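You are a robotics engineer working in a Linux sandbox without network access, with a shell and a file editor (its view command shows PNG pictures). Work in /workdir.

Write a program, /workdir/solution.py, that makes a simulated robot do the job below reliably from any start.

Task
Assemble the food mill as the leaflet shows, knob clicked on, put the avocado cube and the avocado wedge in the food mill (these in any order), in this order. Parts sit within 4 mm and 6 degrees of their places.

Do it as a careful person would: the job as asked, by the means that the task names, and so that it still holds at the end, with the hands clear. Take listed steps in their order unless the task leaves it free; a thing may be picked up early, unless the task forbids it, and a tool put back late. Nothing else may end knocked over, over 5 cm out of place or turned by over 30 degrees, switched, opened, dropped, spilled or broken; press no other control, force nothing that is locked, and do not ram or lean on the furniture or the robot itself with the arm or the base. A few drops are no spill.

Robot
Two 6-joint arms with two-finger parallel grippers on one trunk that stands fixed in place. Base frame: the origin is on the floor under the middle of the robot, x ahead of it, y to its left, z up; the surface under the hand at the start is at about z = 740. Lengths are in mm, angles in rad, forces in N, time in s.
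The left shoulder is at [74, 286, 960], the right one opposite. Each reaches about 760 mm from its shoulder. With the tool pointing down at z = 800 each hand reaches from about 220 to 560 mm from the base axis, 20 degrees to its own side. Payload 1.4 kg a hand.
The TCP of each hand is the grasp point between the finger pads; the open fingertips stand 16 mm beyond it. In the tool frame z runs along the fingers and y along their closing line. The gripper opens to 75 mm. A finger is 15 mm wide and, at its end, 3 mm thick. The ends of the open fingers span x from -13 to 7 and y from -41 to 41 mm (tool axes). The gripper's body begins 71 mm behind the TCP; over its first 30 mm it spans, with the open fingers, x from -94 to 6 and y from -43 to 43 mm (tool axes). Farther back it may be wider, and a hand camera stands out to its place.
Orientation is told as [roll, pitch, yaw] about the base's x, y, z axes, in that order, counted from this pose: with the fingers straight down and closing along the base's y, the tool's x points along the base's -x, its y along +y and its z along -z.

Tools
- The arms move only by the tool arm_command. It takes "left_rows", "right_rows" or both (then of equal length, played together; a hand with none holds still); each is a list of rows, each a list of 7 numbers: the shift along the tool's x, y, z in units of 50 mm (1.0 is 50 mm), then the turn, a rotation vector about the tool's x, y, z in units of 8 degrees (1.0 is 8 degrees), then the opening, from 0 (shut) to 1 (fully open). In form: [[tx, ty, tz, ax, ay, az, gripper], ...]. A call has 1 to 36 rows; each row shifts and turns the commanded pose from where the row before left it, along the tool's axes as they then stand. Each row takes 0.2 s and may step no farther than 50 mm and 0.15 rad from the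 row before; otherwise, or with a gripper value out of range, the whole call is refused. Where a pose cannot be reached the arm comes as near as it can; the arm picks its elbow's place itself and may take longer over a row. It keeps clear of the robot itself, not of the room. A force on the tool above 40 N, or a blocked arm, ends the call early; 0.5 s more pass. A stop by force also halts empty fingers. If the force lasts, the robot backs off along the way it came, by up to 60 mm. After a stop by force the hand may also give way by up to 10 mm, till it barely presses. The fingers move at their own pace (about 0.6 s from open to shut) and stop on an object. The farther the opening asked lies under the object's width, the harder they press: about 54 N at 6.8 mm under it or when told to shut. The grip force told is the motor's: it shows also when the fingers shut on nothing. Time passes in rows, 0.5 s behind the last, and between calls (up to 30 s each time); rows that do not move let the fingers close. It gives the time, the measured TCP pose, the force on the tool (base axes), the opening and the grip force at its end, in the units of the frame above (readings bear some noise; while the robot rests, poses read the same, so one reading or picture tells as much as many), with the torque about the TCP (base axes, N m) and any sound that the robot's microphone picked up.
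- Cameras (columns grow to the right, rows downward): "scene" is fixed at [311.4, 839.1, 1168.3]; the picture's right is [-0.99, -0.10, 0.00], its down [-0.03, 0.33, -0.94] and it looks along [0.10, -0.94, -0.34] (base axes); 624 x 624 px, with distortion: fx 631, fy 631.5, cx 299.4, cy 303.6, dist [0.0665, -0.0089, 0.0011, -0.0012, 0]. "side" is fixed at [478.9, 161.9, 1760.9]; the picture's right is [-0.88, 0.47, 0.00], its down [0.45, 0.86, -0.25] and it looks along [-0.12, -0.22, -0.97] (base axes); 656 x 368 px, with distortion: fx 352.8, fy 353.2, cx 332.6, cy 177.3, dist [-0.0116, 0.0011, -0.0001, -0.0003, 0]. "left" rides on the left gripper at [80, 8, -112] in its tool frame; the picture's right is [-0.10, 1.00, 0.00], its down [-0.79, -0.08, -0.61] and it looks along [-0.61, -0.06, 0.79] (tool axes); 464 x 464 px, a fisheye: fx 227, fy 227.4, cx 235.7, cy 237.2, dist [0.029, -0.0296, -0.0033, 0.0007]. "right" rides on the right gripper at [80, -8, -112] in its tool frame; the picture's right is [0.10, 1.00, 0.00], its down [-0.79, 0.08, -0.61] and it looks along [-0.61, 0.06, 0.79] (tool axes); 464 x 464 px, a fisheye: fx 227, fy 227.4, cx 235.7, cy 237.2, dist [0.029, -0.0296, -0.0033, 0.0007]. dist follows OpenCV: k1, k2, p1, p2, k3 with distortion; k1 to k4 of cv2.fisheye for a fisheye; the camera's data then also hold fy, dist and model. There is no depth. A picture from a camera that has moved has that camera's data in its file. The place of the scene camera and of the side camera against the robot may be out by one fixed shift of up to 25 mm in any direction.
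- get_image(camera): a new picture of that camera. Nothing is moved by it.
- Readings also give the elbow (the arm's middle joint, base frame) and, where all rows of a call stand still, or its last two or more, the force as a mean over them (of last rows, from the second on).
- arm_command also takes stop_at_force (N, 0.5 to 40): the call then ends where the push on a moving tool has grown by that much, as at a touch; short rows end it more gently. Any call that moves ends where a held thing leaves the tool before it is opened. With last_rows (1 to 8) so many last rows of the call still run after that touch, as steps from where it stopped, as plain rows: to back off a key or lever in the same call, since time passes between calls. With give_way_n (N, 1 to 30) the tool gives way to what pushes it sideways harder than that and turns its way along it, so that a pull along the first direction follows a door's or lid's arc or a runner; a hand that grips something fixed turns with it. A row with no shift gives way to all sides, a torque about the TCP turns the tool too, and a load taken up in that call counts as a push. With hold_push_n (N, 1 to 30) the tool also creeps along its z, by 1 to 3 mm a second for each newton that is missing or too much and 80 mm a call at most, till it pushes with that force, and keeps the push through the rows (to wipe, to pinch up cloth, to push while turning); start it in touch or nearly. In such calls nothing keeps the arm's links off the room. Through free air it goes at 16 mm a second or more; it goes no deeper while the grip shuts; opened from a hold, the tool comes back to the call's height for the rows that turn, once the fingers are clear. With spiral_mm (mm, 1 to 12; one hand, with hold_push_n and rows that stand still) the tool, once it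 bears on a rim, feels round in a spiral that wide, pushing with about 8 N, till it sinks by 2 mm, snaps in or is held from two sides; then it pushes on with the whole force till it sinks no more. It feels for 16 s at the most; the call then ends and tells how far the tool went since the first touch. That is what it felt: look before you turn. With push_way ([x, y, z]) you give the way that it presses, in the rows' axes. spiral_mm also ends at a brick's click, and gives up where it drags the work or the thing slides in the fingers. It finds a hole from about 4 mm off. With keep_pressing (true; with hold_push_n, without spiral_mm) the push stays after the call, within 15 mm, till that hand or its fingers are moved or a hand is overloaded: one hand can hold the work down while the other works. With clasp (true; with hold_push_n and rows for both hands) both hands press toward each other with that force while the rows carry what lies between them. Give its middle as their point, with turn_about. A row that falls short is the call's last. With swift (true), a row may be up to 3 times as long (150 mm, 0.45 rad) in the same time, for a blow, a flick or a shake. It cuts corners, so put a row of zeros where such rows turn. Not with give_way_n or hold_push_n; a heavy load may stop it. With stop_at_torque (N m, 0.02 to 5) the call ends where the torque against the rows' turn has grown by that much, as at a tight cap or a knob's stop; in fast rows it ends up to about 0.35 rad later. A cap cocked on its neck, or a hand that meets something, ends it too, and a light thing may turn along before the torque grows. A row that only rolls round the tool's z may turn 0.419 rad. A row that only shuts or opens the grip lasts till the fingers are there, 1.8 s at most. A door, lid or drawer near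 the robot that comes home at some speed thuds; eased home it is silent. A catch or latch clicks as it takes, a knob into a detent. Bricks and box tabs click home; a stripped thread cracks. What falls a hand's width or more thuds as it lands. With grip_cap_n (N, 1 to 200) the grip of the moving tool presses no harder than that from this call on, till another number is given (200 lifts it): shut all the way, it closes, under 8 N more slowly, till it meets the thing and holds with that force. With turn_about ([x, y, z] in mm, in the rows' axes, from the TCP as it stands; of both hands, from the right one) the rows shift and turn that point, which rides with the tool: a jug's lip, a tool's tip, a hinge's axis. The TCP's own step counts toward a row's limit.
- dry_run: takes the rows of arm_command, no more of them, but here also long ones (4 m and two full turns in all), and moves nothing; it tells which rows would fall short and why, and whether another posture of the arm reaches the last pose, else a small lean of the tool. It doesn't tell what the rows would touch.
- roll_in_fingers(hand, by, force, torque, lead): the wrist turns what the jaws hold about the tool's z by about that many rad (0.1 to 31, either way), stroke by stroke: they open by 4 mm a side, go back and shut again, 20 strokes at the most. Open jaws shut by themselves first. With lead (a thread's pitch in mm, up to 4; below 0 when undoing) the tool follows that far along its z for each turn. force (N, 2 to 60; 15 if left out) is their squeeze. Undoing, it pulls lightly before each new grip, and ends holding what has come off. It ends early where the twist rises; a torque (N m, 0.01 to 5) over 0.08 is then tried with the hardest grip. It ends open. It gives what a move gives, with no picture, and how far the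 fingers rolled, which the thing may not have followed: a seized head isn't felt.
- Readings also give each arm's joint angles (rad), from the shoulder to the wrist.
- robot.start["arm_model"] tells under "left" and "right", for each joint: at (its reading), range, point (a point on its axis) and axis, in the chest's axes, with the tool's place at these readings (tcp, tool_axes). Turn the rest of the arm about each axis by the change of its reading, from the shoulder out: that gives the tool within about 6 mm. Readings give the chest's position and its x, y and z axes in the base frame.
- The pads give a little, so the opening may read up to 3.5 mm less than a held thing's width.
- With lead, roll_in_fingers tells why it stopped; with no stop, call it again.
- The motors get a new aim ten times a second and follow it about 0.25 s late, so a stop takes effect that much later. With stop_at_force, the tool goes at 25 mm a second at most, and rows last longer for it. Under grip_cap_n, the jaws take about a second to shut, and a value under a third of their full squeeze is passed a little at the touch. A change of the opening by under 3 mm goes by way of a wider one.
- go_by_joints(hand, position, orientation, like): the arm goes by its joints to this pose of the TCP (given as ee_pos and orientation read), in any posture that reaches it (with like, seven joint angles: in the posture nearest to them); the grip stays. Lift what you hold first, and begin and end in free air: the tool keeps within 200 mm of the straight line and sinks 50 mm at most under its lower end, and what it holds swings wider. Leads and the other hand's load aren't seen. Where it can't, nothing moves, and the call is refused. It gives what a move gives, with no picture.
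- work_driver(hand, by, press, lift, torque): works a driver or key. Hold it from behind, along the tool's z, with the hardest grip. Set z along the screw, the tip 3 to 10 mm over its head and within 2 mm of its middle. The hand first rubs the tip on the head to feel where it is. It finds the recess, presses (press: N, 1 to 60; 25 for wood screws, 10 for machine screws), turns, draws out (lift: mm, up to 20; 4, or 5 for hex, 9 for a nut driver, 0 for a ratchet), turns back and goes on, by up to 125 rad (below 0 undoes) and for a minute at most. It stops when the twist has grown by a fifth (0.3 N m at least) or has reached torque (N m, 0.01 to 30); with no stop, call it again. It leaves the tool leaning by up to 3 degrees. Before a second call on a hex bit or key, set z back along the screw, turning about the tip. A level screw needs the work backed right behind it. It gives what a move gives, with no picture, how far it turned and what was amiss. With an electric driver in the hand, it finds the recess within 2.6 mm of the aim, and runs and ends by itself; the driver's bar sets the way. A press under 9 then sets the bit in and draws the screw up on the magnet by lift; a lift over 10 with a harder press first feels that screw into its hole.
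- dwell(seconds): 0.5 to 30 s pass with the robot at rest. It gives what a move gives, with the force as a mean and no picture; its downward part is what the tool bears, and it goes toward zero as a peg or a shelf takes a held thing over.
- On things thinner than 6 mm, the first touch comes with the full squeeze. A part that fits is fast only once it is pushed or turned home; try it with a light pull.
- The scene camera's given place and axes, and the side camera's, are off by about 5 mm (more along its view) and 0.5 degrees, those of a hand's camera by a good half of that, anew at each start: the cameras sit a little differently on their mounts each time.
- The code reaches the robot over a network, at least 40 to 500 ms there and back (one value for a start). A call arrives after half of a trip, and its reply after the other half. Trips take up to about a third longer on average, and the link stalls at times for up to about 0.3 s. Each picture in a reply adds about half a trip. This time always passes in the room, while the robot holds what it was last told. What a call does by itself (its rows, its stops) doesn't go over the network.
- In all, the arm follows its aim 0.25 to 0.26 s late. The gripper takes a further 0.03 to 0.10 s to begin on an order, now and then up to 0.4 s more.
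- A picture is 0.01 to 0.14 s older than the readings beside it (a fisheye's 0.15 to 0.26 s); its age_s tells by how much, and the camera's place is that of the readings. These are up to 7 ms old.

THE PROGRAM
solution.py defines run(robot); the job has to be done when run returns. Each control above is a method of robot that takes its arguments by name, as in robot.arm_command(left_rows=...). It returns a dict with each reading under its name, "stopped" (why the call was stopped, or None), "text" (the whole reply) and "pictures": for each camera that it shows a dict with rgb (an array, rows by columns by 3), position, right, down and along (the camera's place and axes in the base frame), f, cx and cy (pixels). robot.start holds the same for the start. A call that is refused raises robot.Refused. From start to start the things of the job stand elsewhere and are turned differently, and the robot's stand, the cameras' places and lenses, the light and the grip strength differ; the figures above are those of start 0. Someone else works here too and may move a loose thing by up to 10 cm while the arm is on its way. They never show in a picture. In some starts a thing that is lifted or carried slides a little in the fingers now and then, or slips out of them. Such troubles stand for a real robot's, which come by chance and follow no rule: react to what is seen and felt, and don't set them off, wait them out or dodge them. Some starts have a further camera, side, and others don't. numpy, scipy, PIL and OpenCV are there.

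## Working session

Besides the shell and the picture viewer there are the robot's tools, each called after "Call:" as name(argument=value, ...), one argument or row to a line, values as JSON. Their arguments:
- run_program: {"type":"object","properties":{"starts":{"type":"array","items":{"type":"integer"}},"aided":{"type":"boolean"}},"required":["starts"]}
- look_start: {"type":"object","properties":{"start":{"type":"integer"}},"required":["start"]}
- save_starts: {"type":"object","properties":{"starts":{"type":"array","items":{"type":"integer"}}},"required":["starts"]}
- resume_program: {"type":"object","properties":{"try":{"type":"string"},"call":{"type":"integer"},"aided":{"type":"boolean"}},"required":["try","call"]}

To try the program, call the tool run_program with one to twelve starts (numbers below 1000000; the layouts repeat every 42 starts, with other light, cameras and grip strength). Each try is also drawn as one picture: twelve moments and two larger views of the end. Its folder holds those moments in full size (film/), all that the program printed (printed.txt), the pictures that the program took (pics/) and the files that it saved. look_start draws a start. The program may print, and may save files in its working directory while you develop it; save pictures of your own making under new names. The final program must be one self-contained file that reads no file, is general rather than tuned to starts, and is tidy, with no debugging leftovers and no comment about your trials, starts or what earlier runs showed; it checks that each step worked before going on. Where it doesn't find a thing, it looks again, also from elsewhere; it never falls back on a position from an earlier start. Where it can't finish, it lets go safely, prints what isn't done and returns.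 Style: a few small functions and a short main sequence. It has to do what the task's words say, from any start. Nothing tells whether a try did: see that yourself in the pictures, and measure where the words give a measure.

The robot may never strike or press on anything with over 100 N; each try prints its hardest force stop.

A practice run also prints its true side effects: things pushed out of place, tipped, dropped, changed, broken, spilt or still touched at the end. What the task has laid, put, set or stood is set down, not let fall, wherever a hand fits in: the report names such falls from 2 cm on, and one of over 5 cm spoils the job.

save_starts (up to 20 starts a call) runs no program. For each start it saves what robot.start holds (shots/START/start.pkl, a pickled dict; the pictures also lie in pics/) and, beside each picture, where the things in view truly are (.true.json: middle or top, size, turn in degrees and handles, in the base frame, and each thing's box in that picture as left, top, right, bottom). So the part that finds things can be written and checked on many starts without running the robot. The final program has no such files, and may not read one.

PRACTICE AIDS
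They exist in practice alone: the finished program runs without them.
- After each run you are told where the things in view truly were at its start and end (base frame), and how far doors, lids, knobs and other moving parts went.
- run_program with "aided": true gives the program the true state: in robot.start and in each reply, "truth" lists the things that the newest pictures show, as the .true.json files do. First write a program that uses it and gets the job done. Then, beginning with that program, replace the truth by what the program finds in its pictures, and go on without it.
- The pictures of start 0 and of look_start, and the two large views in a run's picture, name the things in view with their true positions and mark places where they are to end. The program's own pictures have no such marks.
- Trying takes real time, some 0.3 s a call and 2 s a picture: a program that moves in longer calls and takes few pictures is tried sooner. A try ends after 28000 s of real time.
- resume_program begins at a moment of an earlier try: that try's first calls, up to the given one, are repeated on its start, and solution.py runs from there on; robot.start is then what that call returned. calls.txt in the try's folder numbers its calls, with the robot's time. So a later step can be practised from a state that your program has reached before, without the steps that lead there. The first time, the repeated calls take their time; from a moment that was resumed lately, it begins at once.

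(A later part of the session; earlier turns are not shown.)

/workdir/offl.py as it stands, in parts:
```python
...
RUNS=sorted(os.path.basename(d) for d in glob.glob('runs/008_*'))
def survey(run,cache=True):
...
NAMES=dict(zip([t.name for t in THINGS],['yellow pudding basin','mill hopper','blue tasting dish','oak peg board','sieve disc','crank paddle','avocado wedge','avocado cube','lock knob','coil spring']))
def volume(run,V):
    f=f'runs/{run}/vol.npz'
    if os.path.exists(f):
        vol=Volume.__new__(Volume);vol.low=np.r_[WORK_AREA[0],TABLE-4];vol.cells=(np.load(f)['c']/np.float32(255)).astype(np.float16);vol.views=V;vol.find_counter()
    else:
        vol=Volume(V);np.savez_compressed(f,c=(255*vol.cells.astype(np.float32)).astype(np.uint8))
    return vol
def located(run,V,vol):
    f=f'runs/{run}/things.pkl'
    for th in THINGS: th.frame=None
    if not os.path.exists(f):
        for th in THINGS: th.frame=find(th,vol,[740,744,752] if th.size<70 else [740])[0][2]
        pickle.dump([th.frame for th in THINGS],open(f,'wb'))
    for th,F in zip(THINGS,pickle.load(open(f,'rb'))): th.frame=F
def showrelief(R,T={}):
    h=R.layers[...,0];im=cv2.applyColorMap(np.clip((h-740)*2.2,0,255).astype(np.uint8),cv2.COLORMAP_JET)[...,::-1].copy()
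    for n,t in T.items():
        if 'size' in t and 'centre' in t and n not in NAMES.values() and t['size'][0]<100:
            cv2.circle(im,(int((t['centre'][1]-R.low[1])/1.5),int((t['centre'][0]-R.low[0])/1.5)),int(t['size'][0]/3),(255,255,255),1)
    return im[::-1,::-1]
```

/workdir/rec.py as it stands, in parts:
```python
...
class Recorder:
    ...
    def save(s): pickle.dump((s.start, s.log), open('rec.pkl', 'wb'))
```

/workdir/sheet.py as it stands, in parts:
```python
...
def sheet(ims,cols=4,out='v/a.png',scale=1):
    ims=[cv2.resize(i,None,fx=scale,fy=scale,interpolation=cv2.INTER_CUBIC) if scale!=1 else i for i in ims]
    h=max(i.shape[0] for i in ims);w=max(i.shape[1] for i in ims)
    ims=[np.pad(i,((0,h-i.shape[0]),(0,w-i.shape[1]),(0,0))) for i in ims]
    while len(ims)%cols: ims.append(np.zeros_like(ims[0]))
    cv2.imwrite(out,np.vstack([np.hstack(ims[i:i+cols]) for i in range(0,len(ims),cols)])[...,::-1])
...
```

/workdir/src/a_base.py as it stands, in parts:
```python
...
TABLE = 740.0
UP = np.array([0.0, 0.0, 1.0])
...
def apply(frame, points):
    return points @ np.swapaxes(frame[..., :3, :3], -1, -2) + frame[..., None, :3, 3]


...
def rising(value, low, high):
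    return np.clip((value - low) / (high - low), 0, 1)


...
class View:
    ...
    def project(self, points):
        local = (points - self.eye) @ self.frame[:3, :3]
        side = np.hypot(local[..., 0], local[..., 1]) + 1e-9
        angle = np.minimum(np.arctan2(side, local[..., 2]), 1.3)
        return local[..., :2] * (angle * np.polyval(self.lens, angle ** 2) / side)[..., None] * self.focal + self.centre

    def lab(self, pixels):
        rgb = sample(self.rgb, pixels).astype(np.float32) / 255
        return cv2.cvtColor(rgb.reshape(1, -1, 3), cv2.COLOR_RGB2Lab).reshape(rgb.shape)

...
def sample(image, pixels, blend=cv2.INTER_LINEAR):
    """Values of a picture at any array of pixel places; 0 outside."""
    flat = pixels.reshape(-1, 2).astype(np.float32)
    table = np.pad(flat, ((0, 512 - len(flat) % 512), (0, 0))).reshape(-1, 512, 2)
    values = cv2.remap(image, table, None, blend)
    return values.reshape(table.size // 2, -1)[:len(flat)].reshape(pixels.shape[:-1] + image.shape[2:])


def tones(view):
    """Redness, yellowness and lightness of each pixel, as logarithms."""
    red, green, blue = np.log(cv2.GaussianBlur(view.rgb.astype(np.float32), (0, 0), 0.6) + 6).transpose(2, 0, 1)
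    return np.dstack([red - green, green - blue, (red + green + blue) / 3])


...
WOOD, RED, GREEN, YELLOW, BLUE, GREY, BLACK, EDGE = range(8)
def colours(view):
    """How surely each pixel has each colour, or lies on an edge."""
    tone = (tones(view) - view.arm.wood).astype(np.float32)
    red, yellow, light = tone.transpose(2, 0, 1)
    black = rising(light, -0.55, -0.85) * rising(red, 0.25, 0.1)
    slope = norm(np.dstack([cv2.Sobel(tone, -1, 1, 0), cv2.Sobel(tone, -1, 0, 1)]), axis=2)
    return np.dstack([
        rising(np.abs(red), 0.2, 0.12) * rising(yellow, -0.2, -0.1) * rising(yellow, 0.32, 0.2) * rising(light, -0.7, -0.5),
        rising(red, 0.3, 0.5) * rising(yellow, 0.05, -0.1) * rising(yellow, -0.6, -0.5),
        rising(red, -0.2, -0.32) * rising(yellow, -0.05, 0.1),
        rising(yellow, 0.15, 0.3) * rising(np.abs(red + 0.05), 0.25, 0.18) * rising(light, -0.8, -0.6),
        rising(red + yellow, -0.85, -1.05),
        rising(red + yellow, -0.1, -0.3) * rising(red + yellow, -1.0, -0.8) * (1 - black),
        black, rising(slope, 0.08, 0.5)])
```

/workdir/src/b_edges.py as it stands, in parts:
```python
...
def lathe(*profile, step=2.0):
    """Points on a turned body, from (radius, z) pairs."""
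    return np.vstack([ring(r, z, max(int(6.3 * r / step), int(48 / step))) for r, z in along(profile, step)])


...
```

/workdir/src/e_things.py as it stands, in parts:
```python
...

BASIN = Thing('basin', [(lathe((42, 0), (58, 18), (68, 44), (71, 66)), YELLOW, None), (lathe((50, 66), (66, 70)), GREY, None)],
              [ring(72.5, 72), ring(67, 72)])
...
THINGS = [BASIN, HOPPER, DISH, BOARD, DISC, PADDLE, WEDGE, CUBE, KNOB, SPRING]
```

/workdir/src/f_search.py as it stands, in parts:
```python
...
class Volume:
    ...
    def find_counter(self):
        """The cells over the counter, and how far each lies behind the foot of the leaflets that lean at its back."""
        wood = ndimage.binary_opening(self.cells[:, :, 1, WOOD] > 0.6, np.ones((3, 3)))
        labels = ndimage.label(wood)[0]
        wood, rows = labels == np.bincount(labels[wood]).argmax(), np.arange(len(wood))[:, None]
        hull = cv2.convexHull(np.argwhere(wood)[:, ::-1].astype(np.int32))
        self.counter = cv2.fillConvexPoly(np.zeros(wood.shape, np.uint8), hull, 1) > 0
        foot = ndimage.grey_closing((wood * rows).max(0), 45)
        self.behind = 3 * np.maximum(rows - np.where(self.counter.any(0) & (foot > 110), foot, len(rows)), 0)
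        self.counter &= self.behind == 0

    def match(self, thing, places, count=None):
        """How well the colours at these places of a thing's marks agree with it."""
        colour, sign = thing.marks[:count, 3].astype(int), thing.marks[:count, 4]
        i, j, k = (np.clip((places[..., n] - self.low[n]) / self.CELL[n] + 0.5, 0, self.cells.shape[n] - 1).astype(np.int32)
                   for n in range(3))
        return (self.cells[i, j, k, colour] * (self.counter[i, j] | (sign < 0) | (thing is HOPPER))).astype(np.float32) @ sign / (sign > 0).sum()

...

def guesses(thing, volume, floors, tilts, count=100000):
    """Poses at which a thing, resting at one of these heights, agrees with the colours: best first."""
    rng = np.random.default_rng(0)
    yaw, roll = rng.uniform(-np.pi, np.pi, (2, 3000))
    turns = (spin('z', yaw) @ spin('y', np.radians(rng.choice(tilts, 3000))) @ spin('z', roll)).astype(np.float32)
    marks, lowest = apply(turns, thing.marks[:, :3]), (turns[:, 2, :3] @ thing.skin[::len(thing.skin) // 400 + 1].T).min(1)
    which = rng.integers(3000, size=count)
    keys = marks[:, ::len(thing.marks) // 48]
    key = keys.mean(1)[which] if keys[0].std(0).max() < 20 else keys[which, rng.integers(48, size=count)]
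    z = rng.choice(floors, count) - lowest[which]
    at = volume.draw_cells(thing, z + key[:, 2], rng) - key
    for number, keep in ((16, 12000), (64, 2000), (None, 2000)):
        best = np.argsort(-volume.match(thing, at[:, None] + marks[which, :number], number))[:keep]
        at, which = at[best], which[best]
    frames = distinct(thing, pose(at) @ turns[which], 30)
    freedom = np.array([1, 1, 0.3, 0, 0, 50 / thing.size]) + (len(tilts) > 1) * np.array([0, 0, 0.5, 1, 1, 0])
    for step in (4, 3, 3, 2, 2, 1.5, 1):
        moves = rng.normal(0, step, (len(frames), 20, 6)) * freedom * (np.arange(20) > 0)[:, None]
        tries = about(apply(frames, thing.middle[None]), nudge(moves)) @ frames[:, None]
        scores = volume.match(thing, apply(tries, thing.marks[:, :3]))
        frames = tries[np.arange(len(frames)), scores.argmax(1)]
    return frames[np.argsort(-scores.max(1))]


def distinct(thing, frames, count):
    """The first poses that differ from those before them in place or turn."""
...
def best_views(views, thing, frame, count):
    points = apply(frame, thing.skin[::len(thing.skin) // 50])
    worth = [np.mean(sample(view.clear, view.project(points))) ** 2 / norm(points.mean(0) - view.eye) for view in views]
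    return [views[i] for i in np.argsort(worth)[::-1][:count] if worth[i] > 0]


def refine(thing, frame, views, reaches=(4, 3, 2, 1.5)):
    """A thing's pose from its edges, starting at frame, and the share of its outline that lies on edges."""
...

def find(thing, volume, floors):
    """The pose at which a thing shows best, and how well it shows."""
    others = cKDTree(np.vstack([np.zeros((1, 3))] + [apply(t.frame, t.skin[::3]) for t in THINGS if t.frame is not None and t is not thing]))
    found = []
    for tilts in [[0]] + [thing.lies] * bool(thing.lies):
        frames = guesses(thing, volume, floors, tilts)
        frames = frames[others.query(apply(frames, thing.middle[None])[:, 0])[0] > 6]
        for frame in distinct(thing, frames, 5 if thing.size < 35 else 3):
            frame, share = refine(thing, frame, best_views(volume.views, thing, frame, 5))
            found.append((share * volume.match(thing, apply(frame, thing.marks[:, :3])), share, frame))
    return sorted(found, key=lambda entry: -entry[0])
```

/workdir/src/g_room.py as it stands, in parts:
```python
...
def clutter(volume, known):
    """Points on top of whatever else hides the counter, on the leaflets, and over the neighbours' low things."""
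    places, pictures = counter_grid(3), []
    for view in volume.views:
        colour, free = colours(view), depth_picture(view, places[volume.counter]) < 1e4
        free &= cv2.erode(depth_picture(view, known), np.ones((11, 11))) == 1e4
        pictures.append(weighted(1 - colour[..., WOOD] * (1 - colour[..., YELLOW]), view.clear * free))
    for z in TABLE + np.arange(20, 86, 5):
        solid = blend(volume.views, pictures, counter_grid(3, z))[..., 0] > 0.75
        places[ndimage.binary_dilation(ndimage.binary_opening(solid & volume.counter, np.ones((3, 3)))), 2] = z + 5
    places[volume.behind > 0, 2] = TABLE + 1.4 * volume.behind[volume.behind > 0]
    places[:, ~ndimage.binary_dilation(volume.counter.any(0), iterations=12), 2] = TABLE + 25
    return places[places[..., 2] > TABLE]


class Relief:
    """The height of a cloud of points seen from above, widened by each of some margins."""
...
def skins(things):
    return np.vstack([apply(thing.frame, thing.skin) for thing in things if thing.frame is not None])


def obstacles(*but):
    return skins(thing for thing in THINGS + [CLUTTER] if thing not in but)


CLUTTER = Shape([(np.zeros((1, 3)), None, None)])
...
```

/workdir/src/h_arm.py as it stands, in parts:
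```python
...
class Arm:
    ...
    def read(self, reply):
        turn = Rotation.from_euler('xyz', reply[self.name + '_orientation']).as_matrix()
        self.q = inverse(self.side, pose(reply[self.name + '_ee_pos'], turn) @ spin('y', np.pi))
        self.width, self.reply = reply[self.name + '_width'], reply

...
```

View /workdir/v/a.png

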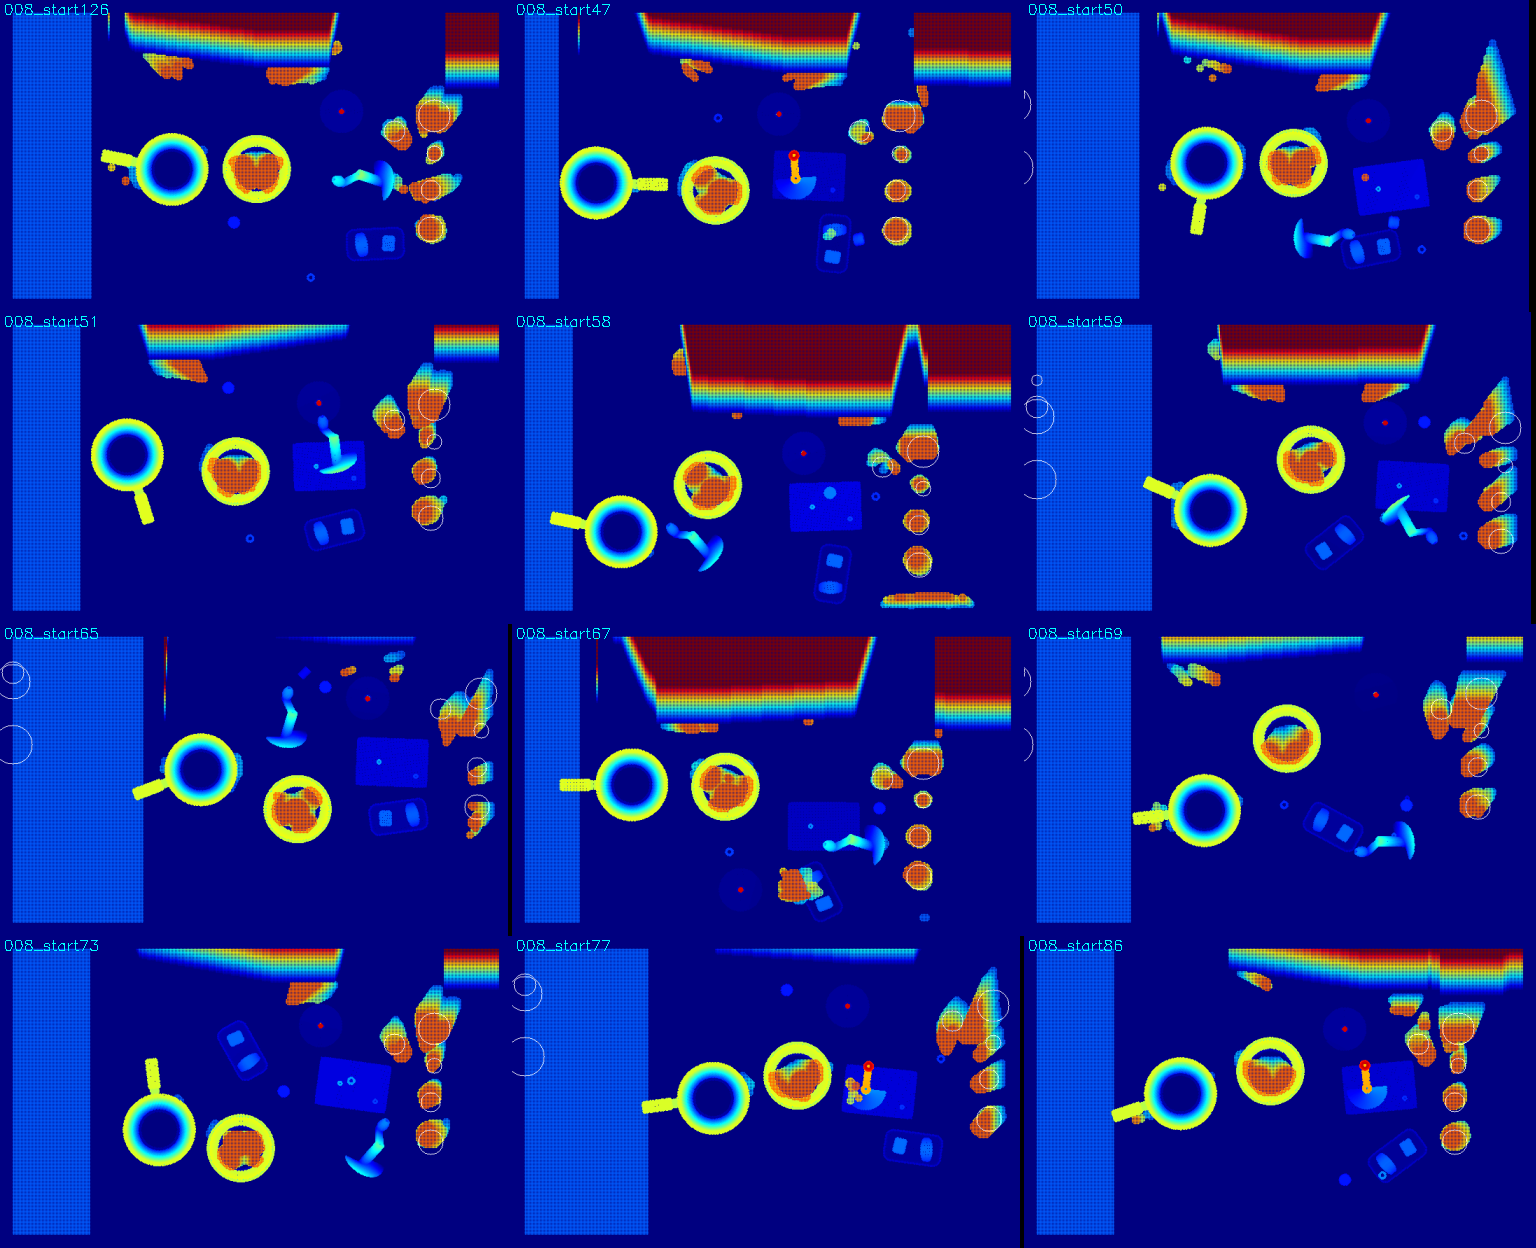

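```bash
cd /workdir; cat > t1.py <<'E'
from offl import *
at,V,arms,T=survey('008_start67')
P=np.array([[230,-40,740.],[250,-60,740],[290,-375,806],[507,-297+50,794]])
print(T['condensed milk tin']['centre'],T['chocolate tub']['centre'])
P[2,:2]=T['condensed milk tin']['centre'][:2];P[3,:2]=T['chocolate tub']['centre'][:2]
for v in V:
    u=v.project(P);c=sample(v.clear,u);t=sample((tones(v)-v.arm.wood).astype(np.float32),u)
    if c.any(): print(v.arm.name,[ (sample(v.rgb,u)[i].tolist(),t[i].round(2).tolist()) if c[i] else None for i in (0,2,3)])
E
python3 t1.py | sed 's/0000[0-9]*//g;s/9999[0-9]*//g'
```

```text
[247.0, -325.0, 773.0] [457.0, -247.0, 767.0]
left [([250, 220, 164], [-0.09, -0.03, 0.20]), None, ([248, 231, 125], [-0.15, 0.25, 0.14])]
left [([252, 225, 173], [-0.10, -0.07, 0.23]), ([113, 110, 106], [-0.2, -0.28, -0.36]), None]
left [([255, 226, 171], [-0.10, -0.05, 0.25]), ([110, 108, 103], [-0.2, -0.28, -0.37]), ([255, 238, 126], [-0.15, 0.28, 0.15])]
left [None, None, ([255, 239, 127], [-0.15, 0.28, 0.17])]
left [([252, 220, 164], [-0.09, -0.03, 0.21]), None, None]
left [None, None, ([255, 255, 141], [-0.21, 0.25, 0.21])]
right [([255, 241, 178], [-0.2, -0.07, 0.23]), ([255, 255, 255], [-0.25, -0.37, 0.36]), ([255, 243, 124], [-0.20, 0.28, 0.10])]
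right [([255, 253, 193], [-0.23, -0.10, 0.27]), ([255, 255, 255], [-0.25, -0.37, 0.36]), ([255, 232, 105], [-0.15, 0.38, 0.05])]
right [([254, 225, 162], [-0.12, -0.05, 0.18]), None, ([255, 234, 154], [-0.17, 0.03, 0.17])]
right [None, None, ([255, 255, 164], [-0.25, 0.05, 0.21])]
right [None, ([137, 127, 117], [-0.18, -0.28, -0.31]), ([255, 232, 106], [-0.15, 0.38, 0.05])]
right [([255, 251, 183], [-0.23, -0.05, 0.25]), ([255, 255, 255], [-0.25, -0.37, 0.36]), ([255, 252, 124], [-0.23, 0.31, 0.12])]
```

```bash
cd /workdir; python3 - <<'E'
p='src/a_base.py';s=open(p).read()
s=s.replace('''    black = rising(light''','''    red = np.where(view.rgb[..., 0] > 251, np.maximum(red, 0), red)
    black = rising(light''')
open(p,'w').write(s)
p='src/f_search.py';s=open(p).read()
s=s.replace("ndimage.grey_closing((wood * rows).max(0), 45)","ndimage.median_filter((wood * rows).max(0), 51)")
s=s.replace('''def guesses(thing, volume, floors, tilts, count=100000):''','''def guesses(thing, volume, floors, tilts, rng, count=100000):''')
s=s.replace('''    rng = np.random.default_rng(0)
    yaw, roll''','''    yaw, roll''')
a=s.index('def find(')
s=s[:a]+'''def find(thing, volume, floors):
    """The pose at which a thing shows best, and the share of its outline that shows there."""
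    others = cKDTree(obstacles(thing, CLUTTER)[::3])
    best, rng = (0, 0, None), np.random.default_rng(0)
    for _ in range(4):
        for tilts in [[0]] + [thing.lies] * bool(thing.lies):
            frames = guesses(thing, volume, floors, tilts, rng)
            frames = frames[others.query(apply(frames, thing.middle[None])[:, 0])[0] > 6]
            for frame in distinct(thing, frames, 5 if thing.size < 35 else 3):
                frame, share = refine(thing, frame, best_views(volume.views, thing, frame, 5))
                score = share ** 2 * volume.match(thing, apply(frame, thing.marks[:, :3]))
                best = max(best, (score, share, frame), key=lambda entry: entry[0])
        if best[1] > 0.65:
            break
    return best[2], best[1]
'''
open(p,'w').write(s)
p='src/g_room.py';s=open(p).read()
s=s.replace("return np.vstack([apply(thing.frame, thing.skin) for thing in things if thing.frame is not None])","return np.vstack([[TABLE * UP]] + [apply(thing.frame, thing.skin) for thing in things if thing.frame is not None])")
s=s.replace('''    return places[places[..., 2] > TABLE]''','''    places = places[places[..., 2] > TABLE]
    return places[cKDTree(known[:, :2]).query(places[:, :2], distance_upper_bound=5)[0] > 5]''')
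open(p,'w').write(s)
p='src/e_things.py';s=open(p).read()
s=s.replace("(lathe((50, 66), (66, 70)), GREY, None)],","(lathe((50, 66), (66, 70)), GREY, None),\n                        (lathe((0, 4), (42, 4), step=3), None, None)],")
open(p,'w').write(s)
p='offl.py';s=open(p).read()
s=s.replace("for th in THINGS: th.frame=find(th,vol,[740,744,752] if th.size<70 else [740])[0][2]","""for th in THINGS:
            th.frame,sh=find(th,vol,[740,744,752] if th.size<70 else [740]);t=T[NAMES[th.name]]
            print(th.name[-6:],f'{sh:.2f}',(th.centre-t['centre']).round().astype(int),int(np.degrees(np.arccos(min(1,th.frame[2,2])))),end='|')
        print()""").replace("def located(run,V,vol):","def located(run,V,vol,T):")
open(p,'w').write(s)
E
sed -i 's/located(run,V,vol)$/located(run,V,vol,T)/' t1.py
cat > t1.py <<'E'
from offl import *
ims=[]
for run in RUNS[:12]:
  at,V,arms,T=survey(run);vol=volume(run,V);located(run,V,vol,T)
  CLUTTER.skin=clutter(vol,skins(THINGS));R=Relief(obstacles());np.save(f'runs/{run}/clutter.npy',CLUTTER.skin)
  ims.append(lab(cv2.resize(showrelief(R,T),None,fx=.7,fy=.7,interpolation=cv2.INTER_AREA),run))
sheet(ims,3)
E
rm runs/008*/vol.npz runs/008*/things.pkl; time python3 t1.py
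```

```text
basin 0.79 [ 1 -2 -1] 0|hopper 0.78 [-1 -1  0] 0|dish 0.90 [ 1 -3  1] 0|board 0.58 [ 0 -2  5] 0|disc 0.82 [ 1 -1  1] 0|paddle 0.73 [ 0 -2  1] 48| wedge 0.85 [ 1 -3 -2] 0|o cube 0.82 [ 2 -3 -2] 0|knob 0.94 [ 0 -2 -1] 0|spring 0.69 [ 0 -3  1] 0|
basin 0.88 [ 3 -5 -1] 0|hopper 0.76 [ 5 -6  1] 0|dish 0.77 [-2 -3  0] 0|board 0.58 [ 1 -7  0] 0|disc 0.84 [ 0 -8  1] 0|paddle 0.82 [-1 -6 -1] 1| wedge 0.91 [-2 -4 -2] 0|o cube 0.87 [-2 -3 -2] 0|knob 0.86 [-3 -3 -1] 81|spring 0.68 [ 3 -8 -2] 0|
basin 0.84 [ 4 -2 -1] 0|hopper 0.81 [ 5 -1  0] 0|dish 0.80 [ 2 -1  1] 0|board 0.71 [ 2 -2  4] 0|disc 0.86 [ 1 -3  1] 0|paddle 0.75 [2 0 0] 54| wedge 0.89 [ 1  0 -2] 0|o cube 0.90 [ 1 -1 -2] 0|knob 0.70 [ 2 -1  0] 85|spring 0.59 [ 0  0 -1] 0|
basin 0.84 [ 2 14 -1] 0|hopper 0.82 [-5 16  1] 0|dish 0.85 [8 9 1] 0|board 0.69 [ 9 15  4] 0|disc 0.81 [ 8 19  1] 0|paddle 0.65 [ 8 15 -1] 62| wedge 0.92 [ 8  9 -2] 0|o cube 0.88 [ 9  9 -1] 0|knob 0.94 [ 2 20 -1] 0|spring 0.52 [2 9 0] 0|
basin 0.86 [ 1  7 -1] 0|hopper 0.86 [-6  6  2] 0|dish 0.71 [6 3 1] 0|board 0.76 [5 5 5] 0|disc 0.87 [4 9 2] 0|paddle 0.74 [-1  5  1] 56| wedge 0.90 [ 5  2 -2] 0|o cube 0.93 [ 5  4 -2] 0|knob 0.93 [ 5  6 -1] 0|spring 0.63 [ 8  6 -1] 0|
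basin 0.88 [ 8 15 -1] 0|hopper 0.81 [ 0 13  1] 0|dish 0.81 [ 9 10  0] 0|board 0.65 [13 12  3] 0|disc 0.84 [10 17  1] 0|paddle 0.61 [13 13  0] 68| wedge 0.92 [ 9 11 -2] 0|o cube 0.87 [ 8 10 -1] 0|knob 0.94 [13 17 -1] 0|spring 0.72 [15 11  0] 0|
basin 0.85 [ -1 -15   0] 0|hopper 0.78 [  9 -16   1] 0|dish 0.76 [-10 -15   2] 0|board 0.68 [ -7 -20   4] 0|disc 0.81 [ -7 -24   0] 0|paddle 0.63 [ -1 -22   1] 54| wedge 0.90 [-11 -16  -2] 0|o cube 0.85 [ -9 -15  -1] 0|knob 0.93 [ -2 -25  -1] 0|spring 0.73 [  1 -26   0] 94|
basin 0.83 [ 5  0 -1] 0|hopper 0.74 [6 0 1] 0|dish 0.69 [3 1 0] 0|board 0.64 [5 2 1] 0|disc 0.86 [4 1 0] 0|paddle 0.70 [ 3 -2 -1] 47| wedge 0.84 [ 3  1 -2] 0|o cube 0.92 [ 4  1 -1] 0|knob 0.94 [ 3  0 -1] 0|spring 0.51 [5 1 1] 0|
basin 0.79 [-1 12 -1] 0|hopper 0.73 [-6  9  0] 0|dish 0.70 [0 6 1] 0|board 0.54 [ 4 11  4] 0|disc 0.80 [ 3 14 -1] 0|paddle 0.66 [3 5 1] 55| wedge 0.90 [ 1  8 -2] 0|o cube 0.89 [ 1  6 -1] 0|knob 0.85 [4 7 1] 0|spring 0.61 [-2  8 -2] 0|
basin 0.86 [15  1 -1] 0|hopper 0.78 [15  2  0] 0|dish 0.66 [15  1  3] 0|board 0.75 [17  0  5] 0|disc 0.83 [17  2  1] 0|paddle 0.74 [16  1  0] 55| wedge 0.76 [16  2 -1] 0|o cube 0.92 [16  2 -1] 0|knob 0.93 [16  1 -1] 0|spring 0.59 [17  1 -1] 0|
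basin 0.91 [-5  3 -1] 0|hopper 0.82 [-7  3  0] 0|dish 0.85 [-4  2  1] 0|board 0.60 [-3  2  3] 0|disc 0.83 [-4  4  1] 0|paddle 0.80 [-5  3  0] 1| wedge 0.87 [-4  2 -1] 0|o cube 0.83 [-5  1 -1] 0|knob 0.93 [-5  4 -1] 0|spring 0.74 [-3  3 -1] 0|
basin 0.87 [ 8  0 -1] 0|hopper 0.78 [7 0 0] 0|dish 0.76 [10 -2  1] 0|board 0.67 [10 -1  5] 0|disc 0.81 [9 1 1] 0|paddle 0.84 [10  0  0] 1| wedge 0.85 [10 -2 -1] 0|o cube 0.81 [11 -2 -2] 0|knob 0.91 [ 9 -2 -1] 0|spring 0.49 [ 9 -1  6] 0|
real	5m33.439s
user	6m19.726s
sys	0m36.044s
```

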